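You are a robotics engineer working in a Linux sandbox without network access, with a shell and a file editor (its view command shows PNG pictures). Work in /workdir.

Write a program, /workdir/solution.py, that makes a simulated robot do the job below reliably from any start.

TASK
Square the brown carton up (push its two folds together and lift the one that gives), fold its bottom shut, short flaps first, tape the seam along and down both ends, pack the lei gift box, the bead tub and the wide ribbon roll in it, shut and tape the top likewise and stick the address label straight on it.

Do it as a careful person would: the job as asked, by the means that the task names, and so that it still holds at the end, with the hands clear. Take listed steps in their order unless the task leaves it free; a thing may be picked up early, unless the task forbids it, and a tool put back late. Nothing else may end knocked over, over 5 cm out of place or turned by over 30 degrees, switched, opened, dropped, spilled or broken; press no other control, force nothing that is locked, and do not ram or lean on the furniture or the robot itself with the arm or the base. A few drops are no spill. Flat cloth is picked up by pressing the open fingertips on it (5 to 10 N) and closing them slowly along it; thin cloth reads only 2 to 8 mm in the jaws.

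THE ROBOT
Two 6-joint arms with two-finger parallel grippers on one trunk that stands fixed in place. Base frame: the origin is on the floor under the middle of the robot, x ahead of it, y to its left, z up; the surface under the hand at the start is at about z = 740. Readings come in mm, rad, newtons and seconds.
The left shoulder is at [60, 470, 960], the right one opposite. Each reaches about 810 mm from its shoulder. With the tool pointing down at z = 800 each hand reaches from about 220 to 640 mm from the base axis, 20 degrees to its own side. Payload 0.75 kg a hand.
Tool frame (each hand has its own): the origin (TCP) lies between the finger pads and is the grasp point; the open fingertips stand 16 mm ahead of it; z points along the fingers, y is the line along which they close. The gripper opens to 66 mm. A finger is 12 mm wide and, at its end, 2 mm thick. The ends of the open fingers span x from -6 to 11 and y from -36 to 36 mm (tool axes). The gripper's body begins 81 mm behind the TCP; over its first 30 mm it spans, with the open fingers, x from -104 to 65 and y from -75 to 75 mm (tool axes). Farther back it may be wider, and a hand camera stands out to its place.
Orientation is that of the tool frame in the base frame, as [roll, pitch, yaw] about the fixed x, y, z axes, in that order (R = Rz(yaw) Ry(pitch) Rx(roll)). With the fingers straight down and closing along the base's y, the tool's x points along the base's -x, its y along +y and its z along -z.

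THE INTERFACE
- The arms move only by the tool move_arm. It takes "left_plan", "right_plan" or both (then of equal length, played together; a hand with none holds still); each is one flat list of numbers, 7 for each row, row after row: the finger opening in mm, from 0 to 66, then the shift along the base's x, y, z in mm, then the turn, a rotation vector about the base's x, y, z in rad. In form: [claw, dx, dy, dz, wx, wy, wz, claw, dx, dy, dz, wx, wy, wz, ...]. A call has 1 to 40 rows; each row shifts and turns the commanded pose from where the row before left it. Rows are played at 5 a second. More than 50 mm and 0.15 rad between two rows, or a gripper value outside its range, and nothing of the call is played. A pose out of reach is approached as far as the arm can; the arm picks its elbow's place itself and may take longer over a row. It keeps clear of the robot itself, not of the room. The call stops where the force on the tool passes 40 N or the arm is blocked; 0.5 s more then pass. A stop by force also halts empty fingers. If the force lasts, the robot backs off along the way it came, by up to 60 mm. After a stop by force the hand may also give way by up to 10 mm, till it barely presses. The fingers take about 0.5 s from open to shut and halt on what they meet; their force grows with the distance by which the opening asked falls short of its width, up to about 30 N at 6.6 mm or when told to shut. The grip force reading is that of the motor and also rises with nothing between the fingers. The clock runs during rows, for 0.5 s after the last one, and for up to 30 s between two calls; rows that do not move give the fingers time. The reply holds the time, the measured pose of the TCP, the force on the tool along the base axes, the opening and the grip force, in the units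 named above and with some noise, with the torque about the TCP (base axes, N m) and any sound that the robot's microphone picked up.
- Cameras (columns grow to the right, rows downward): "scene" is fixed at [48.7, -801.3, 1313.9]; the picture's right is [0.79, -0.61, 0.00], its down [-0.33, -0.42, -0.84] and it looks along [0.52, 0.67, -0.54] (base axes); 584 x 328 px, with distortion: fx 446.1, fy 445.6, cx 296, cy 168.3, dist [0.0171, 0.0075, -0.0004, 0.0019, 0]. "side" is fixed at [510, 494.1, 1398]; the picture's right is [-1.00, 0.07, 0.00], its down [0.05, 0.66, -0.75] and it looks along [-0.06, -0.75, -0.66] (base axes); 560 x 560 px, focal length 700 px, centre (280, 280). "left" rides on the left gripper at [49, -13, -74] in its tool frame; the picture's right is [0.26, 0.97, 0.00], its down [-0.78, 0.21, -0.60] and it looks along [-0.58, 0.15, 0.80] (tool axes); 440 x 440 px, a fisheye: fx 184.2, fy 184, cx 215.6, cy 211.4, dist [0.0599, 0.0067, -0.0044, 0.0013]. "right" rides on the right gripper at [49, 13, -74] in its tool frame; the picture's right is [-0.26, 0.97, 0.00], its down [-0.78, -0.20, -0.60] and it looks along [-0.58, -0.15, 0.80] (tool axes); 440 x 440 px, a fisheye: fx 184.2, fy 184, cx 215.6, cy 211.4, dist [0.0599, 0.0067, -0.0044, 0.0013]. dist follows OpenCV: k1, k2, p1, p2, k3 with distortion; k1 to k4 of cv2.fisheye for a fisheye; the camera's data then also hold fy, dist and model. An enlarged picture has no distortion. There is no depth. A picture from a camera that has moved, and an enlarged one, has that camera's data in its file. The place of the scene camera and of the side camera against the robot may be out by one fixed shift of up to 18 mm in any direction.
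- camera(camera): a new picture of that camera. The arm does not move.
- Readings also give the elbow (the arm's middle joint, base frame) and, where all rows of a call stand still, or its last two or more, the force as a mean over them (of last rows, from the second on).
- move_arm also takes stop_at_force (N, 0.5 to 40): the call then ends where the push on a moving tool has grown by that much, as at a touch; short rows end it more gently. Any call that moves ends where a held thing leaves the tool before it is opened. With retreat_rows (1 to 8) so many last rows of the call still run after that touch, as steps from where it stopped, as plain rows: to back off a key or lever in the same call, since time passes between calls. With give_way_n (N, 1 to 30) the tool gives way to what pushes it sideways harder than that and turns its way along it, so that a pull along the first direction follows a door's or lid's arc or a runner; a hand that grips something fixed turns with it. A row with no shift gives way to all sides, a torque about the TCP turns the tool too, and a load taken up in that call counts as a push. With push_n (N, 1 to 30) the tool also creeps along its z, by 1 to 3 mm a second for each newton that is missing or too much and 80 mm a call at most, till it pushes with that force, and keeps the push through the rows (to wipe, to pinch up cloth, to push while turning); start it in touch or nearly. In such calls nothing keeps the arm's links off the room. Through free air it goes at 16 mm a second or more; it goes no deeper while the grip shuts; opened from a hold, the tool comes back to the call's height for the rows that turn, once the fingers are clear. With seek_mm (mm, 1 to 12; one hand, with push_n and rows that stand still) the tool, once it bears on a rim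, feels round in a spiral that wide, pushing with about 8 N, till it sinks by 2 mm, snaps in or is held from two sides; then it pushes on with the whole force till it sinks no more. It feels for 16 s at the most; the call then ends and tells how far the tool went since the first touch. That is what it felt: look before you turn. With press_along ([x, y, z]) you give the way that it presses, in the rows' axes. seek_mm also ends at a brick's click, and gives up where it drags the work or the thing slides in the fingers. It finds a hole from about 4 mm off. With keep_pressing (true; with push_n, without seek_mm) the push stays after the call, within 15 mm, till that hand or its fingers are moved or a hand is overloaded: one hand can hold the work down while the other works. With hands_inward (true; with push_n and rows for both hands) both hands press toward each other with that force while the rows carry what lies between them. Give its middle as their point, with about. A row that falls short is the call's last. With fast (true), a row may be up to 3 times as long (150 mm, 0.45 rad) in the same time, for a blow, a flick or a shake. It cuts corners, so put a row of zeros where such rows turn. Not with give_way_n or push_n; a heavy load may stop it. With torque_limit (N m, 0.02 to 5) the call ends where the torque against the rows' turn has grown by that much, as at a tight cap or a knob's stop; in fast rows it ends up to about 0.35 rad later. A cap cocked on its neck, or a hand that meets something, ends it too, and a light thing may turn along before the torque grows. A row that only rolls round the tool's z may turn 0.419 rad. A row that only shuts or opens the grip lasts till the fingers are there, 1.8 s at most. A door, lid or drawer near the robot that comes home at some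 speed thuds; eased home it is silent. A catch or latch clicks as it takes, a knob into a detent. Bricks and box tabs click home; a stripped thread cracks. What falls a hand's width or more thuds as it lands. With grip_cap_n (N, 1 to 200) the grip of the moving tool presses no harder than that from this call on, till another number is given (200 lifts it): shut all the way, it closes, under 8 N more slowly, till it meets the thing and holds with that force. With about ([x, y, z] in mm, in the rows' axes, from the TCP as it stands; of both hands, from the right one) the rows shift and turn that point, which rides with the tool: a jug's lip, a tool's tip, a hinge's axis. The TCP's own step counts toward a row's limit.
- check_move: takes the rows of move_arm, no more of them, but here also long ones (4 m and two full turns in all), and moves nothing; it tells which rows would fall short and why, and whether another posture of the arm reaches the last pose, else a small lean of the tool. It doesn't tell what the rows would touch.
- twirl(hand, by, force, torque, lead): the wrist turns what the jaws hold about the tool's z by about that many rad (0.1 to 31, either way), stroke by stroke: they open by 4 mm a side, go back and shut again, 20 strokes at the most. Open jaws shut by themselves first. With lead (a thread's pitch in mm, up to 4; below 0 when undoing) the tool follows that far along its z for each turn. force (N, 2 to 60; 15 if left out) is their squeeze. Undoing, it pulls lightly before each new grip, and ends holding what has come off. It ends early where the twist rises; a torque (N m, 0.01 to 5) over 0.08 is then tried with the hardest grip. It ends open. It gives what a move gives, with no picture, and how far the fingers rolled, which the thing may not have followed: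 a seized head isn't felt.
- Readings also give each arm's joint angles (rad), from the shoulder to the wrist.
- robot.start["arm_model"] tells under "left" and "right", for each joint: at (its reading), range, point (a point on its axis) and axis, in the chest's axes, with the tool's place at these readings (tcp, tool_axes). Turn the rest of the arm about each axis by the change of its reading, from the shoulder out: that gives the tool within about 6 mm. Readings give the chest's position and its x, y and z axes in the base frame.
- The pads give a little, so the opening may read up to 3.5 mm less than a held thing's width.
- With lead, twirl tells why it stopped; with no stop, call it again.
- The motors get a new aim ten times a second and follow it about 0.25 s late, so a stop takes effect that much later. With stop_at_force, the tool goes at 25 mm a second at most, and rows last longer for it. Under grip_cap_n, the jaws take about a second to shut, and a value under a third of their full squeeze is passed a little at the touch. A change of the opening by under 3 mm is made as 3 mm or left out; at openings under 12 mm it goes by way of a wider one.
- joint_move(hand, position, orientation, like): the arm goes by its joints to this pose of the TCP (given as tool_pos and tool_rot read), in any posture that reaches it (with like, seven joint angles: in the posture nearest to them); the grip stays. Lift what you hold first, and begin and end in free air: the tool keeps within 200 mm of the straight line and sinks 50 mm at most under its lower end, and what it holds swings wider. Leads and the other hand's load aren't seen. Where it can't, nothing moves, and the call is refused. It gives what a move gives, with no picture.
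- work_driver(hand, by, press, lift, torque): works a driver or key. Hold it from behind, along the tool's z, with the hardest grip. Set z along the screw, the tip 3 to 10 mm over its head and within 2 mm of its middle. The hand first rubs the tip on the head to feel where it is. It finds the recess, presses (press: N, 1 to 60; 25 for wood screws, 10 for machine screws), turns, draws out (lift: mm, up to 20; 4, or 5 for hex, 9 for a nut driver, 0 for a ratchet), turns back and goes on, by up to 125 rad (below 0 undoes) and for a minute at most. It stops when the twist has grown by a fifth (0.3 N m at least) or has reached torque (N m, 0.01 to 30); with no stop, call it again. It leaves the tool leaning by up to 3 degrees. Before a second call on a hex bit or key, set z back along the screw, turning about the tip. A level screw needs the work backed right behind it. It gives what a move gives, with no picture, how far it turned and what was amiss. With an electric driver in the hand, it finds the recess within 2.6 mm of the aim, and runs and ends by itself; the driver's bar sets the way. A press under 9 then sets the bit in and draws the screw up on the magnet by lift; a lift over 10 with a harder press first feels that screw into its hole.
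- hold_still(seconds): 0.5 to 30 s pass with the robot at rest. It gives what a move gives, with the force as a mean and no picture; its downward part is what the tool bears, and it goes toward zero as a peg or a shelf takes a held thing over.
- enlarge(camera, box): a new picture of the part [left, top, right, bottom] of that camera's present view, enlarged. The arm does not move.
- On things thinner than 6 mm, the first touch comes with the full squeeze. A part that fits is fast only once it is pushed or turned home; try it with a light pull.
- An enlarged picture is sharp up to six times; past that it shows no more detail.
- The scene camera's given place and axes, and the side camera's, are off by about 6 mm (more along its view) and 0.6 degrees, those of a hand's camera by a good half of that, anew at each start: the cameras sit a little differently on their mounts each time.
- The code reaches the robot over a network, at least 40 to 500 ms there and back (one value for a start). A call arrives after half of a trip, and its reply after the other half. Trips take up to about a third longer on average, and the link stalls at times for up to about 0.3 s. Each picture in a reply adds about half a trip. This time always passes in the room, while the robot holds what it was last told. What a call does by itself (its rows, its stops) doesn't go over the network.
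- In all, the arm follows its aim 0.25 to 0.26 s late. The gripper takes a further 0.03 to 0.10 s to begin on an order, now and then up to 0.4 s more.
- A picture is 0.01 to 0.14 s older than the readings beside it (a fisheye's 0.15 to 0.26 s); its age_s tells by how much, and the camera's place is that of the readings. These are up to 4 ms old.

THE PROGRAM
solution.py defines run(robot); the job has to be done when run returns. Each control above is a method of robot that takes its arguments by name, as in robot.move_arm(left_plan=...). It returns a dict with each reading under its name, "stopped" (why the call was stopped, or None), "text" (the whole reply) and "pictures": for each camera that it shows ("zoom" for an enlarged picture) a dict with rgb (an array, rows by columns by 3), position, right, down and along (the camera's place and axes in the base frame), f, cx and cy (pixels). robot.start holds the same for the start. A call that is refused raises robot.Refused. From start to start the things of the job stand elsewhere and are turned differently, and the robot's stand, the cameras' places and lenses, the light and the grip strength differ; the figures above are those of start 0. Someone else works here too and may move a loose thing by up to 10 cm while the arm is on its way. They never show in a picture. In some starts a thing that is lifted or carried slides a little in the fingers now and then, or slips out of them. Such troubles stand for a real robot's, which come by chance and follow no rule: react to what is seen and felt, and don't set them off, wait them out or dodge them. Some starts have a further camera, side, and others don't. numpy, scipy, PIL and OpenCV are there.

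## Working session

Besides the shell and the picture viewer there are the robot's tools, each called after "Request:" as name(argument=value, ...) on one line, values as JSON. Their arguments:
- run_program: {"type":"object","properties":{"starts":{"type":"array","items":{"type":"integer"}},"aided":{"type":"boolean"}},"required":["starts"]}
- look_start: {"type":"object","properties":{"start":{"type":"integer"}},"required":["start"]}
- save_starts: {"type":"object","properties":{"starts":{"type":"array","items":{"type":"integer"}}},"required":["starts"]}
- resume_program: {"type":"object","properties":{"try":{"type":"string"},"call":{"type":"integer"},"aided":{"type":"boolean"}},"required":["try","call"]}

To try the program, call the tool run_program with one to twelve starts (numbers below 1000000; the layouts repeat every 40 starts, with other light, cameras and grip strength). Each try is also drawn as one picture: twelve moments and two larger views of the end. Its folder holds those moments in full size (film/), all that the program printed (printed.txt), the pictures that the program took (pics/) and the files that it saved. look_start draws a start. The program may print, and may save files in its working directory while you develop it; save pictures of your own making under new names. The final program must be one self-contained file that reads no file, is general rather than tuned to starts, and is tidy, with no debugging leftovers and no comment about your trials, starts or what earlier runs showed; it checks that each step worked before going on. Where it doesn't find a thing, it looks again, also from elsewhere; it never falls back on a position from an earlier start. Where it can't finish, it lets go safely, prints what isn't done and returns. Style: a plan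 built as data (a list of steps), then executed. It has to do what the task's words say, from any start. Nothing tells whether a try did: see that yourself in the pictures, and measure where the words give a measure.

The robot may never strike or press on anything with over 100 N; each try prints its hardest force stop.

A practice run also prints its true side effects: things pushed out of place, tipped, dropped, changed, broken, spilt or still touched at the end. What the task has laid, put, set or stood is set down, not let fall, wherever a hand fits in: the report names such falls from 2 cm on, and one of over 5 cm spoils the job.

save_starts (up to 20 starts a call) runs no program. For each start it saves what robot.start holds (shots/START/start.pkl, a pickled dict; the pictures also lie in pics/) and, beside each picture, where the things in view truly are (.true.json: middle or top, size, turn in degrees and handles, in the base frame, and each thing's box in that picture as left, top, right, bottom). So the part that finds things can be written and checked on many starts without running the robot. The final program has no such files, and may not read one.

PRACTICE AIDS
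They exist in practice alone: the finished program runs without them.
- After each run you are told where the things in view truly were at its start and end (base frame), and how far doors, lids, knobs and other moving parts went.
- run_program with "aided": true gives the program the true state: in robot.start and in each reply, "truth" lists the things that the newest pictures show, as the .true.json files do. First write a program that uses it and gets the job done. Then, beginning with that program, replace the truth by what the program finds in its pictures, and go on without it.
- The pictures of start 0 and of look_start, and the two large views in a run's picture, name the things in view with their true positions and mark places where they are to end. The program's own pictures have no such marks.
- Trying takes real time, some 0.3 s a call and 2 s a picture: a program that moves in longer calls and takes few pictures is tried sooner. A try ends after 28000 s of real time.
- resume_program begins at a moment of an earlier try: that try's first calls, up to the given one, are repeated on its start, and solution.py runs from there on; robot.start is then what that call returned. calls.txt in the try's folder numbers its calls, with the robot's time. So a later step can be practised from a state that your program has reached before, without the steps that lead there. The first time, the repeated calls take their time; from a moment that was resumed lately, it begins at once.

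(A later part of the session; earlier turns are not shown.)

Request:
run_program(starts=[88,90,92,93,94,95,96,97,98,99,101,102])

```text
start 88: the program ran to its end; ended at 1906 s after 873 calls; force stops 0; side effects: none; picture: runs/126_start88/film.png
truly, at the start (base frame, mm): brown carton middle [440.0, -115.0, 742.0], turned -101.0 degrees; lei gift box middle [323.0, 182.0, 763.0], turned 85.0 degrees; brown carton inside top [397.0, -106.0, 818.0], turned -101.0 degrees; bead tub middle [392.0, 131.0, 767.0], turned 83.0 degrees; wide ribbon roll middle [402.0, 212.0, 764.0], turned 73.0 degrees; address label middle [503.0, 145.0, 815.0], turned -89.0 degrees; order tray middle [362.0, 177.0, 746.0], turned 83.0 degrees; label feeder middle [529.0, 146.0, 777.0], turned -89.0 degrees; brown carton left bottom flap middle [364.0, -64.0, 748.0], turned to 0.0 degrees (shut 90.0, open 0.0); brown carton front bottom flap middle [353.0, -97.0, 742.0], turned to 0.0 degrees (shut 90.0, open 0.0); brown carton left wall middle [447.0, -81.0, 748.0], turned to 2.0 degrees (shut 90.0, open 0.0); brown carton back bottom flap middle [324.0, -244.0, 751.0], turned to 0.0 degrees (shut 90.0, open 0.0); brown carton back wall middle [411.0, -262.0, 751.0], turned to 178.0 degrees (shut 90.0, open 0.0); brown carton right bottom flap middle [321.0, -280.0, 744.0], turned to -0.0 degrees (shut 90.0, open 0.0); brown carton left top flap middle [531.0, -97.0, 748.0], turned to 0.0 degrees (shut 90.0, open 0.0); brown carton front top flap middle [527.0, -133.0, 742.0], turned to 0.0 degrees (shut 90.0, open 0.0)
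truly, at the end (base frame, mm): brown carton middle [411.0, -128.0, 792.0], turned -52.0 degrees; lei gift box middle [351.0, -179.0, 762.0], turned 38.0 degrees; brown carton inside top [350.0, -175.0, 748.0], turned -52.0 degrees; bead tub middle [329.0, -194.0, 804.0], turned -116.0 degrees; wide ribbon roll middle [378.0, -160.0, 801.0], turned 23.0 degrees; address label middle [376.0, -156.0, 845.0], turned -143.0 degrees; red tape gun middle [453.0, -512.0, 769.0], turned 17.0 degrees; brown carton right top flap middle [396.0, -235.0, 838.0], turned to 92.3 degrees (shut 90.0, open 0.0); brown carton right wall middle [420.0, -264.0, 792.0], turned to 88.8 degrees (shut 90.0, open 0.0); order tray middle [362.0, 177.0, 746.0], turned 83.0 degrees; brown carton back top flap middle [321.0, -201.0, 843.0], turned to 90.3 degrees (shut 90.0, open 0.0); brown carton back wall middle [291.0, -225.0, 792.0], turned to 91.2 degrees (shut 90.0, open 0.0); label feeder middle [529.0, 146.0, 777.0], turned -89.0 degrees; brown carton right bottom flap middle [396.0, -235.0, 745.0], turned to 89.7 degrees (shut 90.0, open 0.0); brown carton front top flap middle [381.0, -151.0, 843.0], turned to 90.5 degrees (shut 90.0, open 0.0); brown carton back bottom flap middle [321.0, -201.0, 742.0], turned to 90.0 degrees (shut 90.0, open 0.0)
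truly, parts that move: brown carton left bottom flap turns from 90 (shut) to 0 (open) degrees: 0 at the start, 0 to 154.3 on the way, 89.7 at the end; brown carton front bottom flap turns from 90 (shut) to 0 (open) degrees: 0 at the start, -4.2 to 90.4 on the way, 90 at the end; brown carton left wall turns from 90 (shut) to 0 (open) degrees: 2 at the start, 2 to 128 on the way, 88.8 at the end; brown carton back bottom flap turns from 90 (shut) to 0 (open) degrees: 0 at the start, -10.6 to 90.4 on the way, 90 at the end; brown carton back wall turns from 90 (shut) to 0 (open) degrees: 178 at the start, 52 to 178 on the way, 91.2 at the end; brown carton right bottom flap turns from 90 (shut) to 0 (open) degrees: -0 at the start, -0 to 151.9 on the way, 89.7 at the end; brown carton left top flap turns from 90 (shut) to 0 (open) degrees: 0 at the start, 0 to 153 on the way, 93.3 at the end; brown carton front top flap turns from 90 (shut) to 0 (open) degrees: 0 at the start, -87.6 to 90.5 on the way, 90.5 at the end
At 1446 s, trying to fold the top's far long flap: a move ended early: {'left': "row 1 (row 1: the arm would meet the robot's body; short by 9.0 mm and 0.157 rad)"}
At 1753 s, trying to tape the top: a move ended early: stopped in row 1 (left hand): the arm was blocked (hand on something outside); the commanded pose is now the measured one
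Done after 1906 s.

start 90: the program ran to its end; ended at 601 s after 248 calls; force stops 0; side effects: none; picture: runs/126_start90/film.png
truly, at the start (base frame, mm): brown carton middle [349.0, -134.0, 742.0], turned -63.0 degrees; lei gift box middle [300.0, 196.0, 763.0], turned 84.0 degrees; brown carton inside top [310.0, -154.0, 818.0], turned -63.0 degrees; bead tub middle [368.0, 143.0, 767.0], turned 82.0 degrees; wide ribbon roll middle [380.0, 224.0, 764.0], turned 72.0 degrees; address label middle [524.0, 61.0, 815.0], turned -104.0 degrees; order tray middle [340.0, 190.0, 746.0], turned 82.0 degrees; brown carton left bottom flap middle [258.0, -142.0, 748.0], turned to 0.0 degrees (shut 90.0, open 0.0); brown carton left wall middle [333.0, -103.0, 748.0], turned to 2.0 degrees (shut 90.0, open 0.0); brown carton front bottom flap middle [270.0, -175.0, 742.0], turned to 0.0 degrees (shut 90.0, open 0.0); label feeder middle [550.0, 54.0, 777.0], turned -104.0 degrees; brown carton left top flap middle [408.0, -63.0, 748.0], turned to 0.0 degrees (shut 90.0, open 0.0); brown carton back wall middle [418.0, -267.0, 751.0], turned to 178.0 degrees (shut 90.0, open 0.0); brown carton back bottom flap middle [340.0, -308.0, 751.0], turned to 0.0 degrees (shut 90.0, open 0.0); brown carton front top flap middle [428.0, -93.0, 742.0], turned to 0.0 degrees (shut 90.0, open 0.0); brown carton right bottom flap middle [359.0, -337.0, 744.0], turned to -0.0 degrees (shut 90.0, open 0.0)
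truly, at the end (base frame, mm): brown carton middle [435.0, -264.0, 742.0], turned -113.0 degrees; lei gift box middle [300.0, 196.0, 763.0], turned 84.0 degrees; brown carton inside top [394.0, -247.0, 819.0], turned -113.0 degrees; bead tub middle [368.0, 143.0, 767.0], turned 82.0 degrees; wide ribbon roll middle [380.0, 224.0, 764.0], turned 72.0 degrees; address label middle [524.0, 61.0, 815.0], turned -104.0 degrees; brown carton back wall middle [382.0, -391.0, 805.0], turned to 156.6 degrees (shut 90.0, open 0.0); brown carton back top flap middle [464.0, -425.0, 805.0], turned to 0.5 degrees (shut 90.0, open 0.0); brown carton right wall middle [366.0, -430.0, 772.0], turned to 23.4 degrees (shut 90.0, open 0.0); brown carton back bottom flap middle [300.0, -357.0, 805.0], turned to 1.2 degrees (shut 90.0, open 0.0); brown carton right bottom flap middle [288.0, -397.0, 772.0], turned to 0.2 degrees (shut 90.0, open 0.0); order tray middle [340.0, 190.0, 746.0], turned 82.0 degrees; red tape gun middle [420.0, -678.0, 769.0], turned 1.0 degrees; brown carton left wall middle [451.0, -226.0, 775.0], turned to 23.4 degrees (shut 90.0, open 0.0); brown carton front top flap middle [517.0, -298.0, 742.0], turned to 0.5 degrees (shut 90.0, open 0.0); brown carton left top flap middle [529.0, -258.0, 775.0], turned to 0.1 degrees (shut 90.0, open 0.0)
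truly, parts that move: brown carton left bottom flap turns from 90 (shut) to 0 (open) degrees: 0 at the start, -0.8 to 6.5 on the way, -0.8 at the end; brown carton left wall turns from 90 (shut) to 0 (open) degrees: 2 at the start, 2 to 63.3 on the way, 23.4 at the end; brown carton front bottom flap turns from 90 (shut) to 0 (open) degrees: 0 at the start, -0.7 to 0.2 on the way, -0.3 at the end; brown carton left top flap turns from 90 (shut) to 0 (open) degrees: 0 at the start, 0 to 0.1 on the way, 0.1 at the end; brown carton back wall turns from 90 (shut) to 0 (open) degrees: 178 at the start, 116.7 to 178 on the way, 156.6 at the end; brown carton back bottom flap turns from 90 (shut) to 0 (open) degrees: 0 at the start, -1.7 to 1.2 on the way, 1.2 at the end; brown carton front top flap turns from 90 (shut) to 0 (open) degrees: 0 at the start, 0 to 0.8 on the way, 0.5 at the end; brown carton right bottom flap turns from 90 (shut) to 0 (open) degrees: -0 at the start, -0 to 8.6 on the way, 0.2 at the end
At 483 s, trying to square the carton up: the right arm has no room
At 497 s, trying to square the carton up: the right arm has no room
At 511 s, trying to square the carton up: the right arm has no room
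At 526 s, trying to square the carton up: the right arm has no room
At 541 s, trying to square the carton up: the right arm has no room
At 556 s, trying to square the carton up: the right arm has no room
At 571 s, trying to square the carton up: the right arm has no room
At 585 s, trying to square the carton up: the right arm has no room
Not done: square the carton up; stand it bottom up; fold the bottom's short flaps; fold the bottom's far long flap; fold the bottom's near long flap; tape the bottom; turn the carton over; bend the long flaps out of the way; pack the lei gift box; pack the ribbon roll; pack the bead tub; fold the top's short flaps; fold the top's far long flap; fold the top's near long flap; tape the top; take the label off its backing; lay it on the carton; press it on; put the tape gun back; take the hands away

start 92: the program ran to its end; ended at 2098 s after 891 calls; force stops 1, the hardest at 40 N; side effects: none; picture: runs/126_start92/film.png
truly, at the start (base frame, mm): lei gift box middle [412.0, 113.0, 763.0], turned 87.0 degrees; brown carton inside top [411.0, -174.0, 818.0], turned -99.0 degrees; bead tub middle [483.0, 64.0, 767.0], turned 85.0 degrees; wide ribbon roll middle [491.0, 146.0, 764.0], turned 75.0 degrees; address label middle [634.0, 90.0, 815.0], turned -86.0 degrees; brown carton back wall middle [430.0, -329.0, 751.0], turned to 178.0 degrees (shut 90.0, open 0.0); brown carton back bottom flap middle [342.0, -314.0, 751.0], turned to 0.0 degrees (shut 90.0, open 0.0); brown carton back top flap middle [518.0, -344.0, 751.0], turned to 0.0 degrees (shut 90.0, open 0.0); order tray middle [452.0, 109.0, 746.0], turned 85.0 degrees; brown carton front bottom flap middle [367.0, -167.0, 742.0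], turned to 0.0 degrees (shut 90.0, open 0.0); brown carton left wall middle [460.0, -146.0, 748.0], turned to 2.0 degrees (shut 90.0, open 0.0); brown carton left bottom flap middle [377.0, -133.0, 748.0], turned to 0.0 degrees (shut 90.0, open 0.0); brown carton front top flap middle [542.0, -196.0, 742.0], turned to 0.0 degrees (shut 90.0, open 0.0); brown carton left top flap middle [544.0, -160.0, 748.0], turned to 0.0 degrees (shut 90.0, open 0.0); red tape gun middle [511.0, -553.0, 769.0], turned -22.0 degrees; label feeder middle [660.0, 92.0, 777.0], turned -86.0 degrees
truly, at the end (base frame, mm): lei gift box middle [385.0, -171.0, 762.0], turned 40.0 degrees; brown carton inside top [380.0, -168.0, 748.0], turned -50.0 degrees; bead tub middle [360.0, -192.0, 804.0], turned -70.0 degrees; wide ribbon roll middle [410.0, -153.0, 801.0], turned 11.0 degrees; address label middle [410.0, -149.0, 845.0], turned -140.0 degrees; red tape gun middle [510.0, -552.0, 769.0], turned -21.0 degrees; brown carton right top flap middle [428.0, -228.0, 838.0], turned to 91.5 degrees (shut 90.0, open 0.0); brown carton right wall middle [453.0, -257.0, 792.0], turned to 87.9 degrees (shut 90.0, open 0.0); brown carton back top flap middle [354.0, -197.0, 843.0], turned to 90.3 degrees (shut 90.0, open 0.0); brown carton back wall middle [325.0, -221.0, 792.0], turned to 92.1 degrees (shut 90.0, open 0.0); order tray middle [452.0, 109.0, 746.0], turned 85.0 degrees; brown carton front top flap middle [410.0, -144.0, 843.0], turned to 90.3 degrees (shut 90.0, open 0.0); brown carton back bottom flap middle [354.0, -197.0, 742.0], turned to 90.0 degrees (shut 90.0, open 0.0); brown carton left top flap middle [336.0, -113.0, 838.0], turned to 92.2 degrees (shut 90.0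, open 0.0); brown carton front bottom flap middle [410.0, -144.0, 742.0], turned to 90.0 degrees (shut 90.0, open 0.0); label feeder middle [659.0, 92.0, 777.0], turned -86.0 degrees
truly, parts that move: brown carton back wall turns from 90 (shut) to 0 (open) degrees: 178 at the start, 49.8 to 178 on the way, 92.1 at the end; brown carton back bottom flap turns from 90 (shut) to 0 (open) degrees: 0 at the start, -8 to 90.4 on the way, 90 at the end; brown carton back top flap turns from 90 (shut) to 0 (open) degrees: 0 at the start, -21.9 to 90.4 on the way, 90.3 at the end; brown carton front bottom flap turns from 90 (shut) to 0 (open) degrees: 0 at the start, -2.8 to 90.4 on the way, 90 at the end; brown carton left wall turns from 90 (shut) to 0 (open) degrees: 2 at the start, 2 to 130.2 on the way, 87.9 at the end; brown carton left bottom flap turns from 90 (shut) to 0 (open) degrees: 0 at the start, 0 to 156.6 on the way, 90.3 at the end; brown carton front top flap turns from 90 (shut) to 0 (open) degrees: 0 at the start, -88.7 to 90.4 on the way, 90.3 at the end; brown carton left top flap turns from 90 (shut) to 0 (open) degrees: 0 at the start, 0 to 155.8 on the way, 92.2 at the end
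At 355 s, trying to square the carton up: a move ended early: stopped in row 13 (right hand): the force on the tool passed its limit at 40 N (the readings are from after the stop); the commanded pose is now the measured one
Done after 2098 s.

start 93: the program ran to its end; ended at 2004 s after 958 calls; force stops 0; side effects: none; picture: runs/126_start93/film.png
truly, at the start (base frame, mm): brown carton middle [448.0, -236.0, 742.0], turned -68.0 degrees; lei gift box middle [374.0, 113.0, 763.0], turned 94.0 degrees; brown carton inside top [407.0, -253.0, 818.0], turned -68.0 degrees; bead tub middle [450.0, 73.0, 767.0], turned 92.0 degrees; wide ribbon roll middle [447.0, 155.0, 764.0], turned 82.0 degrees; address label middle [562.0, -22.0, 815.0], turned -98.0 degrees; order tray middle [413.0, 114.0, 746.0], turned 92.0 degrees; brown carton back wall middle [505.0, -375.0, 751.0], turned to 178.0 degrees (shut 90.0, open 0.0); brown carton back bottom flap middle [423.0, -408.0, 751.0], turned to 0.0 degrees (shut 90.0, open 0.0); brown carton front bottom flap middle [366.0, -270.0, 742.0], turned to 0.0 degrees (shut 90.0, open 0.0); brown carton left wall middle [435.0, -203.0, 748.0], turned to 2.0 degrees (shut 90.0, open 0.0); brown carton left bottom flap middle [356.0, -236.0, 748.0], turned to 0.0 degrees (shut 90.0, open 0.0); brown carton back top flap middle [587.0, -341.0, 751.0], turned to 0.0 degrees (shut 90.0, open 0.0); brown carton front top flap middle [530.0, -202.0, 742.0], turned to 0.0 degrees (shut 90.0, open 0.0); brown carton left top flap middle [513.0, -171.0, 748.0], turned to 0.0 degrees (shut 90.0, open 0.0); label feeder middle [588.0, -25.0, 777.0], turned -98.0 degrees
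truly, at the end (base frame, mm): brown carton middle [436.0, -112.0, 792.0], turned -47.0 degrees; lei gift box middle [381.0, -166.0, 762.0], turned 44.0 degrees; bead tub middle [358.0, -190.0, 804.0], turned 90.0 degrees; wide ribbon roll middle [402.0, -148.0, 801.0], turned -173.0 degrees; address label middle [406.0, -144.0, 845.0], turned -136.0 degrees; brown carton right wall middle [457.0, -248.0, 792.0], turned to 88.9 degrees (shut 90.0, open 0.0); red tape gun middle [511.0, -615.0, 769.0], turned -6.0 degrees; brown carton back top flap middle [354.0, -193.0, 843.0], turned to 90.3 degrees (shut 90.0, open 0.0); brown carton back wall middle [326.0, -219.0, 792.0], turned to 91.1 degrees (shut 90.0, open 0.0); order tray middle [413.0, 115.0, 746.0], turned 92.0 degrees; brown carton front top flap middle [408.0, -138.0, 843.0], turned to 90.4 degrees (shut 90.0, open 0.0); brown carton back bottom flap middle [354.0, -193.0, 742.0], turned to 90.0 degrees (shut 90.0, open 0.0); brown carton left top flap middle [331.0, -111.0, 838.0], turned to 91.3 degrees (shut 90.0, open 0.0); brown carton front bottom flap middle [408.0, -138.0, 742.0], turned to 90.0 degrees (shut 90.0, open 0.0); brown carton left bottom flap middle [331.0, -111.0, 745.0], turned to 89.7 degrees (shut 90.0, open 0.0); brown carton left wall middle [305.0, -84.0, 792.0], turned to 88.9 degrees (shut 90.0, open 0.0)
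truly, parts that move: brown carton back wall turns from 90 (shut) to 0 (open) degrees: 178 at the start, 47.4 to 178 on the way, 91.1 at the end; brown carton back bottom flap turns from 90 (shut) to 0 (open) degrees: 0 at the start, -1.4 to 90.5 on the way, 90 at the end; brown carton front bottom flap turns from 90 (shut) to 0 (open) degrees: 0 at the start, -3 to 90.5 on the way, 90 at the end; brown carton left wall turns from 90 (shut) to 0 (open) degrees: 2 at the start, 2 to 132.6 on the way, 88.9 at the end; brown carton left bottom flap turns from 90 (shut) to 0 (open) degrees: 0 at the start, -6.9 to 155.4 on the way, 89.7 at the end; brown carton back top flap turns from 90 (shut) to 0 (open) degrees: 0 at the start, -21.2 to 90.4 on the way, 90.3 at the end; brown carton front top flap turns from 90 (shut) to 0 (open) degrees: 0 at the start, -89.4 to 90.5 on the way, 90.4 at the end; brown carton left top flap turns from 90 (shut) to 0 (open) degrees: 0 at the start, 0 to 153.7 on the way, 91.3 at the end
At 1216 s, trying to pack the ribbon roll: the ribbon roll was not where it had been
At 1249 s, trying to pack the ribbon roll: a move ended early: stopped in row 4 (left hand): the held thing left the tool; the commanded pose is now the measured one
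Done after 2004 s.

start 94: the program ran to its end; ended at 1918 s after 877 calls; force stops 0; side effects: none; picture: runs/126_start94/film.png
truly, at the start (base frame, mm): brown carton middle [399.0, -140.0, 742.0], turned -97.0 degrees; lei gift box middle [398.0, 74.0, 763.0], turned -175.0 degrees; brown carton inside top [355.0, -135.0, 818.0], turned -97.0 degrees; bead tub middle [436.0, 151.0, 767.0], turned -177.0 degrees; wide ribbon roll middle [354.0, 147.0, 764.0], turned 173.0 degrees; address label middle [584.0, 51.0, 815.0], turned -98.0 degrees; brown carton back top flap middle [470.0, -299.0, 751.0], turned to 0.0 degrees (shut 90.0, open 0.0); brown carton back wall middle [382.0, -289.0, 751.0], turned to 178.0 degrees (shut 90.0, open 0.0); brown carton front top flap middle [488.0, -150.0, 742.0], turned to 0.0 degrees (shut 90.0, open 0.0); brown carton back bottom flap middle [294.0, -279.0, 751.0], turned to 0.0 degrees (shut 90.0, open 0.0); brown carton left top flap middle [488.0, -115.0, 748.0], turned to 0.0 degrees (shut 90.0, open 0.0); red tape gun middle [455.0, -497.0, 769.0], turned 2.0 degrees; brown carton left wall middle [404.0, -105.0, 748.0], turned to 2.0 degrees (shut 90.0, open 0.0); carton leaflet middle [750.0, -257.0, 873.0], turned -83.0 degrees; brown carton front bottom flap middle [311.0, -130.0, 742.0], turned to 0.0 degrees (shut 90.0, open 0.0); order tray middle [396.0, 114.0, 746.0], turned -177.0 degrees
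truly, at the end (base frame, mm): brown carton middle [426.0, -121.0, 792.0], turned -50.0 degrees; lei gift box middle [371.0, -173.0, 762.0], turned 42.0 degrees; brown carton inside top [368.0, -170.0, 748.0], turned -50.0 degrees; bead tub middle [351.0, -193.0, 804.0], turned 74.0 degrees; wide ribbon roll middle [390.0, -155.0, 801.0], turned 153.0 degrees; address label middle [400.0, -147.0, 845.0], turned -139.0 degrees; red tape gun middle [452.0, -495.0, 769.0], turned 3.0 degrees; brown carton right top flap middle [416.0, -230.0, 837.0], turned to 93.4 degrees (shut 90.0, open 0.0); brown carton right wall middle [442.0, -258.0, 792.0], turned to 87.8 degrees (shut 90.0, open 0.0); brown carton back top flap middle [342.0, -199.0, 843.0], turned to 90.3 degrees (shut 90.0, open 0.0); brown carton back wall middle [313.0, -224.0, 792.0], turned to 92.2 degrees (shut 90.0, open 0.0); order tray middle [396.0, 114.0, 746.0], turned -177.0 degrees; brown carton front top flap middle [397.0, -145.0, 843.0], turned to 90.3 degrees (shut 90.0, open 0.0); brown carton back bottom flap middle [342.0, -199.0, 742.0], turned to 90.0 degrees (shut 90.0, open 0.0); brown carton left top flap middle [323.0, -115.0, 839.0], turned to 90.3 degrees (shut 90.0, open 0.0); brown carton front bottom flap middle [397.0, -145.0, 742.0], turned to 90.0 degrees (shut 90.0, open 0.0)
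truly, parts that move: brown carton back top flap turns from 90 (shut) to 0 (open) degrees: 0 at the start, -21 to 90.4 on the way, 90.3 at the end; brown carton back wall turns from 90 (shut) to 0 (open) degrees: 178 at the start, 50.2 to 178 on the way, 92.2 at the end; brown carton front top flap turns from 90 (shut) to 0 (open) degrees: 0 at the start, -88.7 to 90.4 on the way, 90.3 at the end; brown carton back bottom flap turns from 90 (shut) to 0 (open) degrees: 0 at the start, -7.7 to 90.4 on the way, 90 at the end; brown carton left top flap turns from 90 (shut) to 0 (open) degrees: 0 at the start, 0 to 152.4 on the way, 90.3 at the end; brown carton left wall turns from 90 (shut) to 0 (open) degrees: 2 at the start, 2 to 129.8 on the way, 87.8 at the end; brown carton front bottom flap turns from 90 (shut) to 0 (open) degrees: 0 at the start, -3.5 to 90.5 on the way, 90 at the end; brown carton left bottom flap turns from 90 (shut) to 0 (open) degrees: 0 at the start, 0 to 158.7 on the way, 91.3 at the end
Done after 1918 s.

start 95: the program ran to its end; ended at 2918 s after 1450 calls; force stops 0; side effects: none; picture: runs/126_start95/film.png
truly, at the start (base frame, mm): brown carton middle [503.0, -167.0, 742.0], turned -112.0 degrees; lei gift box middle [456.0, 150.0, 763.0], turned -86.0 degrees; brown carton inside top [462.0, -151.0, 818.0], turned -112.0 degrees; bead tub middle [380.0, 190.0, 767.0], turned -88.0 degrees; wide ribbon roll middle [382.0, 108.0, 764.0], turned -98.0 degrees; address label middle [589.0, 95.0, 815.0], turned -80.0 degrees; brown carton back bottom flap middle [365.0, -273.0, 751.0], turned to 0.0 degrees (shut 90.0, open 0.0); brown carton front bottom flap middle [421.0, -134.0, 742.0], turned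 to 0.0 degrees (shut 90.0, open 0.0); brown carton left bottom flap middle [437.0, -103.0, 748.0], turned to 0.0 degrees (shut 90.0, open 0.0); order tray middle [416.0, 149.0, 746.0], turned -88.0 degrees; brown carton right bottom flap middle [356.0, -307.0, 744.0], turned to -0.0 degrees (shut 90.0, open 0.0); brown carton back wall middle [448.0, -306.0, 751.0], turned to 178.0 degrees (shut 90.0, open 0.0); brown carton left wall middle [516.0, -134.0, 748.0], turned to 2.0 degrees (shut 90.0, open 0.0); brown carton right wall middle [434.0, -339.0, 744.0], turned to 2.0 degrees (shut 90.0, open 0.0); brown carton back top flap middle [530.0, -339.0, 751.0], turned to 0.0 degrees (shut 90.0, open 0.0); brown carton left top flap middle [595.0, -166.0, 748.0], turned to 0.0 degrees (shut 90.0, open 0.0)
truly, at the end (base frame, mm): brown carton middle [433.0, -169.0, 792.0], turned -57.0 degrees; lei gift box middle [368.0, -213.0, 763.0], turned -146.0 degrees; brown carton inside top [369.0, -210.0, 748.0], turned -57.0 degrees; bead tub middle [344.0, -229.0, 805.0], turned 80.0 degrees; wide ribbon roll middle [393.0, -197.0, 802.0], turned -124.0 degrees; address label middle [589.0, 95.0, 815.0], turned -80.0 degrees; brown carton right top flap middle [409.0, -276.0, 836.0], turned to 94.1 degrees (shut 90.0, open 0.0); brown carton right wall middle [431.0, -307.0, 792.0], turned to 87.4 degrees (shut 90.0, open 0.0); brown carton back top flap middle [340.0, -237.0, 843.0], turned to 90.3 degrees (shut 90.0, open 0.0); brown carton back wall middle [308.0, -258.0, 792.0], turned to 92.6 degrees (shut 90.0, open 0.0); order tray middle [416.0, 149.0, 746.0], turned -88.0 degrees; brown carton right bottom flap middle [409.0, -276.0, 745.0], turned to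 89.7 degrees (shut 90.0, open 0.0); brown carton front top flap middle [401.0, -189.0, 843.0], turned to 90.4 degrees (shut 90.0, open 0.0); brown carton back bottom flap middle [340.0, -237.0, 742.0], turned to 90.0 degrees (shut 90.0, open 0.0); red tape gun middle [619.0, -533.0, 767.0], turned -54.0 degrees; brown carton left top flap middle [331.0, -151.0, 837.0], turned to 93.4 degrees (shut 90.0, open 0.0)
truly, parts that move: brown carton back bottom flap turns from 90 (shut) to 0 (open) degrees: 0 at the start, -8.8 to 90.4 on the way, 90 at the end; brown carton front bottom flap turns from 90 (shut) to 0 (open) degrees: 0 at the start, -5.8 to 90.4 on the way, 90 at the end; brown carton left bottom flap turns from 90 (shut) to 0 (open) degrees: 0 at the start, 0 to 156.1 on the way, 89.8 at the end; brown carton right bottom flap turns from 90 (shut) to 0 (open) degrees: -0 at the start, -0 to 154.9 on the way, 89.7 at the end; brown carton back wall turns from 90 (shut) to 0 (open) degrees: 178 at the start, 50.3 to 178 on the way, 92.6 at the end; brown carton left wall turns from 90 (shut) to 0 (open) degrees: 2 at the start, 2 to 129.7 on the way, 87.4 at the end; brown carton right wall turns from 90 (shut) to 0 (open) degrees: 2 at the start, 2 to 129.7 on the way, 87.4 at the end; brown carton back top flap turns from 90 (shut) to 0 (open) degrees: 0 at the start, -21.2 to 90.4 on the way, 90.3 at the end
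At 916 s, trying to tape the bottom: the roller is not on the carton
At 1216 s, trying to pack the lei gift box: the carton is not where it was
At 1899 s, trying to tape the top: the gun has slid in the fingers
At 2152 s, trying to tape the top: a move ended early: {'left': 'row 1 (row 1: the arm would meet the other arm; short by 30.0 mm and 0.052 rad)'}
At 2363 s, trying to tape the top: the gun has slid in the fingers
At 2563 s, trying to tape the top: the gun has slid in the fingers
At 2804 s, trying to tape the top: the roller is not on the carton
At 2827 s, trying to tape the top: a move ended early: stopped in row 6 (right hand): the held thing left the tool; the commanded pose is now the measured one
At 2869 s, trying to tape the top: the right arm has no room
At 2906 s, trying to tape the top: the right arm has no room
Not done: tape the top; take the label off its backing; lay it on the carton; press it on; put the tape gun back; take the hands away

start 96: the program ran to its end; ended at 2464 s after 1031 calls; force stops 0; side effects: none; picture: runs/126_start96/film.png
truly, at the start (base frame, mm): brown carton middle [479.0, -87.0, 742.0], turned -92.0 degrees; lei gift box middle [495.0, 193.0, 763.0], turned -97.0 degrees; brown carton inside top [434.0, -86.0, 818.0], turned -92.0 degrees; bead tub middle [427.0, 246.0, 767.0], turned -99.0 degrees; wide ribbon roll middle [414.0, 165.0, 764.0], turned -109.0 degrees; address label middle [626.0, 151.0, 815.0], turned -99.0 degrees; order tray middle [455.0, 199.0, 746.0], turned -99.0 degrees; brown carton left bottom flap middle [395.0, -49.0, 748.0], turned to 0.0 degrees (shut 90.0, open 0.0); brown carton front bottom flap middle [390.0, -84.0, 742.0], turned to 0.0 degrees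 (shut 90.0, open 0.0); brown carton back bottom flap middle [386.0, -234.0, 751.0], turned to 0.0 degrees (shut 90.0, open 0.0); label feeder middle [651.0, 146.0, 777.0], turned -99.0 degrees; brown carton left wall middle [480.0, -52.0, 748.0], turned to 2.0 degrees (shut 90.0, open 0.0); brown carton right bottom flap middle [388.0, -269.0, 744.0], turned to -0.0 degrees (shut 90.0, open 0.0); brown carton back wall middle [474.0, -237.0, 751.0], turned to 178.0 degrees (shut 90.0, open 0.0); brown carton left top flap middle [565.0, -54.0, 748.0], turned to 0.0 degrees (shut 90.0, open 0.0); brown carton right wall middle [473.0, -272.0, 744.0], turned to 2.0 degrees (shut 90.0, open 0.0)
truly, at the end (base frame, mm): brown carton middle [440.0, -103.0, 792.0], turned -46.0 degrees; lei gift box middle [387.0, -158.0, 762.0], turned -136.0 degrees; brown carton inside top [384.0, -157.0, 748.0], turned -46.0 degrees; bead tub middle [365.0, -180.0, 804.0], turned 49.0 degrees; wide ribbon roll middle [406.0, -137.0, 801.0], turned 173.0 degrees; address label middle [412.0, -131.0, 845.0], turned -134.0 degrees; red tape gun middle [493.0, -447.0, 769.0], turned -3.0 degrees; order tray middle [455.0, 199.0, 746.0], turned -99.0 degrees; brown carton right top flap middle [437.0, -213.0, 838.0], turned to 92.0 degrees (shut 90.0, open 0.0); brown carton back top flap middle [361.0, -188.0, 843.0], turned to 90.2 degrees (shut 90.0, open 0.0); brown carton right wall middle [464.0, -239.0, 792.0], turned to 87.4 degrees (shut 90.0, open 0.0); brown carton back wall middle [334.0, -215.0, 792.0], turned to 92.6 degrees (shut 90.0, open 0.0); brown carton right bottom flap middle [437.0, -213.0, 746.0], turned to 90.4 degrees (shut 90.0, open 0.0); brown carton front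 top flap middle [412.0, -130.0, 843.0], turned to 90.4 degrees (shut 90.0, open 0.0); brown carton back bottom flap middle [361.0, -188.0, 742.0], turned to 90.0 degrees (shut 90.0, open 0.0); brown carton left top flap middle [337.0, -105.0, 837.0], turned to 92.6 degrees (shut 90.0, open 0.0)
truly, parts that move: brown carton left bottom flap turns from 90 (shut) to 0 (open) degrees: 0 at the start, 0 to 155.6 on the way, 90.2 at the end; brown carton front bottom flap turns from 90 (shut) to 0 (open) degrees: 0 at the start, -4.5 to 90.4 on the way, 90 at the end; brown carton back bottom flap turns from 90 (shut) to 0 (open) degrees: 0 at the start, -10.5 to 90.4 on the way, 90 at the end; brown carton left wall turns from 90 (shut) to 0 (open) degrees: 2 at the start, 2 to 130.1 on the way, 87.4 at the end; brown carton right bottom flap turns from 90 (shut) to 0 (open) degrees: -0 at the start, -0 to 156.6 on the way, 90.4 at the end; brown carton back wall turns from 90 (shut) to 0 (open) degrees: 178 at the start, 49.9 to 178 on the way, 92.6 at the end; brown carton left top flap turns from 90 (shut) to 0 (open) degrees: 0 at the start, 0 to 157.5 on the way, 92.6 at the end; brown carton right wall turns from 90 (shut) to 0 (open) degrees: 2 at the start, 2 to 130.1 on the way, 87.4 at the end
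At 803 s, trying to tape the bottom: the gun has slid in the fingers
At 919 s, trying to tape the bottom: the gun has slid in the fingers
At 1048 s, trying to tape the bottom: the gun has slid in the fingers
At 1303 s, trying to tape the bottom: the gun has slid in the fingers
At 2288 s, trying to tape the top: the gun has slid in the fingers
Done after 2463 s.

start 97: the program ran to its end; ended at 1894 s after 808 calls; force stops 0; side effects: none; picture: runs/126_start97/film.png
truly, at the start (base frame, mm): brown carton middle [445.0, -125.0, 742.0], turned -90.0 degrees; lei gift box middle [410.0, 135.0, 763.0], turned -88.0 degrees; brown carton inside top [400.0, -125.0, 818.0], turned -90.0 degrees; bead tub middle [335.0, 177.0, 767.0], turned -90.0 degrees; wide ribbon roll middle [335.0, 95.0, 764.0], turned -100.0 degrees; address label middle [539.0, 120.0, 815.0], turned -90.0 degrees; order tray middle [370.0, 135.0, 746.0], turned -90.0 degrees; brown carton left bottom flap middle [360.0, -90.0, 748.0], turned to 0.0 degrees (shut 90.0, open 0.0); brown carton front bottom flap middle [356.0, -125.0, 742.0], turned to 0.0 degrees (shut 90.0, open 0.0); label feeder middle [565.0, 120.0, 777.0], turned -90.0 degrees; brown carton left wall middle [445.0, -90.0, 748.0], turned to 2.0 degrees (shut 90.0, open 0.0); brown carton back bottom flap middle [356.0, -275.0, 751.0], turned to 0.0 degrees (shut 90.0, open 0.0); brown carton back wall middle [445.0, -275.0, 751.0], turned to 178.0 degrees (shut 90.0, open 0.0); brown carton right bottom flap middle [360.0, -310.0, 744.0], turned to -0.0 degrees (shut 90.0, open 0.0); brown carton left top flap middle [530.0, -90.0, 748.0], turned to 0.0 degrees (shut 90.0, open 0.0); brown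 carton front top flap middle [534.0, -125.0, 742.0], turned to 0.0 degrees (shut 90.0, open 0.0)
truly, at the end (base frame, mm): brown carton middle [400.0, -129.0, 792.0], turned -48.0 degrees; lei gift box middle [350.0, -182.0, 762.0], turned -137.0 degrees; brown carton inside top [343.0, -180.0, 748.0], turned -48.0 degrees; bead tub middle [328.0, -200.0, 804.0], turned -107.0 degrees; wide ribbon roll middle [373.0, -159.0, 801.0], turned -117.0 degrees; address label middle [373.0, -158.0, 845.0], turned -139.0 degrees; red tape gun middle [453.0, -521.0, 769.0], turned 0.0 degrees; brown carton right top flap middle [393.0, -237.0, 838.0], turned to 92.4 degrees (shut 90.0, open 0.0); brown carton right wall middle [419.0, -265.0, 792.0], turned to 88.6 degrees (shut 90.0, open 0.0); brown carton back top flap middle [316.0, -209.0, 843.0], turned to 90.4 degrees (shut 90.0, open 0.0); brown carton back wall middle [288.0, -234.0, 792.0], turned to 91.4 degrees (shut 90.0, open 0.0); order tray middle [370.0, 135.0, 746.0], turned -90.0 degrees; brown carton right bottom flap middle [393.0, -237.0, 745.0], turned to 89.7 degrees (shut 90.0, open 0.0); brown carton front top flap middle [371.0, -155.0, 843.0], turned to 90.4 degrees (shut 90.0, open 0.0); label feeder middle [565.0, 120.0, 777.0], turned -90.0 degrees; brown carton back bottom flap middle [316.0, -209.0, 742.0], turned to 90.0 degrees (shut 90.0, open 0.0)
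truly, parts that move: brown carton left bottom flap turns from 90 (shut) to 0 (open) degrees: 0 at the start, 0 to 155.9 on the way, 89.8 at the end; brown carton front bottom flap turns from 90 (shut) to 0 (open) degrees: 0 at the start, -18.9 to 90.4 on the way, 90 at the end; brown carton left wall turns from 90 (shut) to 0 (open) degrees: 2 at the start, 2 to 128.5 on the way, 88.6 at the end; brown carton back bottom flap turns from 90 (shut) to 0 (open) degrees: 0 at the start, -17.7 to 90.5 on the way, 90 at the end; brown carton back wall turns from 90 (shut) to 0 (open) degrees: 178 at the start, 51.5 to 178 on the way, 91.4 at the end; brown carton right bottom flap turns from 90 (shut) to 0 (open) degrees: -0 at the start, -0 to 153 on the way, 89.7 at the end; brown carton left top flap turns from 90 (shut) to 0 (open) degrees: 0 at the start, 0 to 156.4 on the way, 93.2 at the end; brown carton front top flap turns from 90 (shut) to 0 (open) degrees: 0 at the start, -88.5 to 90.5 on the way, 90.4 at the end
Done after 1894 s.

start 98: the program ran to its end; ended at 1856 s after 890 calls; force stops 0; side effects: none; picture: runs/126_start98/film.png
truly, at the start (base frame, mm): brown carton middle [451.0, -68.0, 742.0], turned -71.0 degrees; lei gift box middle [348.0, 271.0, 763.0], turned 116.0 degrees; brown carton inside top [409.0, -82.0, 818.0], turned -71.0 degrees; bead tub middle [433.0, 263.0, 767.0], turned 114.0 degrees; wide ribbon roll middle [401.0, 338.0, 764.0], turned 104.0 degrees; address label middle [572.0, 158.0, 815.0], turned -72.0 degrees; brown carton left bottom flap middle [359.0, -62.0, 748.0], turned to 0.0 degrees (shut 90.0, open 0.0); brown carton front bottom flap middle [367.0, -97.0, 742.0], turned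 to 0.0 degrees (shut 90.0, open 0.0); brown carton left wall middle [439.0, -35.0, 748.0], turned to 2.0 degrees (shut 90.0, open 0.0); brown carton back bottom flap middle [415.0, -238.0, 751.0], turned to 0.0 degrees (shut 90.0, open 0.0); brown carton left top flap middle [520.0, -7.0, 748.0], turned to 0.0 degrees (shut 90.0, open 0.0); brown carton back wall middle [499.0, -210.0, 751.0], turned to 178.0 degrees (shut 90.0, open 0.0); order tray middle [385.0, 287.0, 746.0], turned 114.0 degrees; brown carton front top flap middle [535.0, -39.0, 742.0], turned to 0.0 degrees (shut 90.0, open 0.0); brown carton right bottom flap middle [430.0, -270.0, 744.0], turned to -0.0 degrees (shut 90.0, open 0.0); brown carton right wall middle [511.0, -243.0, 744.0], turned to 2.0 degrees (shut 90.0, open 0.0)
truly, at the end (base frame, mm): brown carton middle [429.0, -146.0, 792.0], turned -54.0 degrees; lei gift box middle [370.0, -196.0, 763.0], turned 37.0 degrees; brown carton inside top [367.0, -191.0, 748.0], turned -54.0 degrees; bead tub middle [346.0, -215.0, 804.0], turned -104.0 degrees; wide ribbon roll middle [394.0, -178.0, 802.0], turned -24.0 degrees; address label middle [395.0, -165.0, 845.0], turned -144.0 degrees; order tray middle [384.0, 287.0, 746.0], turned 114.0 degrees; red tape gun middle [458.0, -408.0, 769.0], turned -2.0 degrees; brown carton right top flap middle [411.0, -254.0, 838.0], turned to 91.1 degrees (shut 90.0, open 0.0); brown carton right wall middle [435.0, -284.0, 792.0], turned to 87.5 degrees (shut 90.0, open 0.0); brown carton back top flap middle [339.0, -219.0, 843.0], turned to 90.3 degrees (shut 90.0, open 0.0); brown carton back wall middle [309.0, -242.0, 792.0], turned to 92.5 degrees (shut 90.0, open 0.0); brown carton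 right bottom flap middle [411.0, -254.0, 745.0], turned to 89.7 degrees (shut 90.0, open 0.0); brown carton front top flap middle [398.0, -168.0, 843.0], turned to 90.3 degrees (shut 90.0, open 0.0); brown carton back bottom flap middle [339.0, -219.0, 742.0], turned to 90.0 degrees (shut 90.0, open 0.0); label feeder middle [597.0, 166.0, 777.0], turned -71.0 degrees
truly, parts that move: brown carton left bottom flap turns from 90 (shut) to 0 (open) degrees: 0 at the start, 0 to 155.3 on the way, 89.7 at the end; brown carton front bottom flap turns from 90 (shut) to 0 (open) degrees: 0 at the start, -4.1 to 90.4 on the way, 90 at the end; brown carton left wall turns from 90 (shut) to 0 (open) degrees: 2 at the start, 2 to 129.4 on the way, 87.5 at the end; brown carton back bottom flap turns from 90 (shut) to 0 (open) degrees: 0 at the start, -10.1 to 90.4 on the way, 90 at the end; brown carton left top flap turns from 90 (shut) to 0 (open) degrees: 0 at the start, 0 to 154 on the way, 90 at the end; brown carton back wall turns from 90 (shut) to 0 (open) degrees: 178 at the start, 50.6 to 178 on the way, 92.5 at the end; brown carton front top flap turns from 90 (shut) to 0 (open) degrees: 0 at the start, -88.5 to 90.4 on the way, 90.3 at the end; brown carton right bottom flap turns from 90 (shut) to 0 (open) degrees: -0 at the start, -0 to 157 on the way, 89.7 at the end
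At 1101 s, trying to pack the lei gift box: the gift box was not where it had been
At 1682 s, trying to tape the top: a move ended early: {'right': 'row 1 (row 1: the arm would meet the other arm; short by 21.0 mm and 0.087 rad)'}
At 1692 s, trying to tape the top: a move ended early: stopped in row 4 (right hand): the arm was blocked; the commanded pose is now the measured one
Done after 1856 s.

start 99: the program ran to its end; ended at 2633 s after 1130 calls; force stops 0; side effects: none; picture: runs/126_start99/film.png
truly, at the start (base frame, mm): brown carton middle [438.0, -157.0, 742.0], turned -106.0 degrees; lei gift box middle [405.0, 110.0, 763.0], turned -103.0 degrees; brown carton inside top [395.0, -145.0, 818.0], turned -106.0 degrees; bead tub middle [343.0, 169.0, 767.0], turned -105.0 degrees; wide ribbon roll middle [322.0, 90.0, 764.0], turned -115.0 degrees; address label middle [546.0, 106.0, 815.0], turned -53.0 degrees; brown carton front bottom flap middle [353.0, -132.0, 742.0], turned to 0.0 degrees (shut 90.0, open 0.0); brown carton left bottom flap middle [366.0, -100.0, 748.0], turned to 0.0 degrees (shut 90.0, open 0.0); brown carton back bottom flap middle [311.0, -276.0, 751.0], turned to 0.0 degrees (shut 90.0, open 0.0); brown carton left wall middle [448.0, -123.0, 748.0], turned to 2.0 degrees (shut 90.0, open 0.0); brown carton back wall middle [396.0, -301.0, 751.0], turned to 178.0 degrees (shut 90.0, open 0.0); brown carton right bottom flap middle [305.0, -311.0, 744.0], turned to -0.0 degrees (shut 90.0, open 0.0); brown carton right wall middle [387.0, -335.0, 744.0], turned to 2.0 degrees (shut 90.0, open 0.0); order tray middle [366.0, 120.0, 746.0], turned -105.0 degrees; brown carton front top flap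 middle [524.0, -182.0, 742.0], turned to 0.0 degrees (shut 90.0, open 0.0); brown carton left top flap middle [530.0, -147.0, 748.0], turned to 0.0 degrees (shut 90.0, open 0.0)
truly, at the end (base frame, mm): brown carton middle [424.0, -131.0, 792.0], turned -51.0 degrees; brown carton inside top [365.0, -179.0, 748.0], turned -51.0 degrees; bead tub middle [345.0, -202.0, 804.0], turned -124.0 degrees; wide ribbon roll middle [393.0, -162.0, 801.0], turned -134.0 degrees; address label middle [384.0, -154.0, 845.0], turned -145.0 degrees; red tape gun middle [427.0, -508.0, 769.0], turned 2.0 degrees; brown carton right top flap middle [412.0, -238.0, 836.0], turned to 95.2 degrees (shut 90.0, open 0.0); brown carton right wall middle [436.0, -267.0, 792.0], turned to 88.9 degrees (shut 90.0, open 0.0); brown carton back top flap middle [336.0, -206.0, 843.0], turned to 90.6 degrees (shut 90.0, open 0.0); brown carton back wall middle [307.0, -230.0, 792.0], turned to 91.1 degrees (shut 90.0, open 0.0); order tray middle [367.0, 121.0, 746.0], turned -104.0 degrees; brown carton right bottom flap middle [412.0, -238.0, 746.0], turned to 89.9 degrees (shut 90.0, open 0.0); brown carton front top flap middle [395.0, -155.0, 843.0], turned to 90.4 degrees (shut 90.0, open 0.0); label feeder middle [567.0, 122.0, 777.0], turned -53.0 degrees; brown carton back bottom flap middle [336.0, -206.0, 742.0], turned to 90.0 degrees (shut 90.0, open 0.0); brown carton left top flap middle [319.0, -123.0, 837.0], turned to 93.1 degrees (shut 90.0, open 0.0)
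truly, parts that move: brown carton front bottom flap turns from 90 (shut) to 0 (open) degrees: 0 at the start, -2.8 to 90.4 on the way, 90 at the end; brown carton left bottom flap turns from 90 (shut) to 0 (open) degrees: 0 at the start, 0 to 155.4 on the way, 89.7 at the end; brown carton back bottom flap turns from 90 (shut) to 0 (open) degrees: 0 at the start, -8.3 to 90.6 on the way, 90 at the end; brown carton left wall turns from 90 (shut) to 0 (open) degrees: 2 at the start, 2 to 130.6 on the way, 88.9 at the end; brown carton back wall turns from 90 (shut) to 0 (open) degrees: 178 at the start, 49.4 to 178 on the way, 91.1 at the end; brown carton right bottom flap turns from 90 (shut) to 0 (open) degrees: -0 at the start, -1.4 to 157.5 on the way, 89.9 at the end; brown carton right wall turns from 90 (shut) to 0 (open) degrees: 2 at the start, 2 to 130.6 on the way, 88.9 at the end; brown carton front top flap turns from 90 (shut) to 0 (open) degrees: 0 at the start, -90 to 90.6 on the way, 90.4 at the end
At 876 s, trying to tape the bottom: the gun has slid in the fingers
At 949 s, trying to tape the bottom: a move ended early: stopped in row 8 (right hand): the held thing left the tool; the commanded pose is now the measured one
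At 1081 s, trying to tape the bottom: the gun has slid in the fingers
At 1198 s, trying to tape the bottom: the gun has slid in the fingers
At 2245 s, trying to tape the top: the gun has slid in the fingers
At 2462 s, trying to tape the top: the gun has slid in the fingers
Done after 2633 s.

start 101: the program ran to its end; ended at 1772 s after 819 calls; force stops 0; side effects: none; picture: runs/126_start101/film.png
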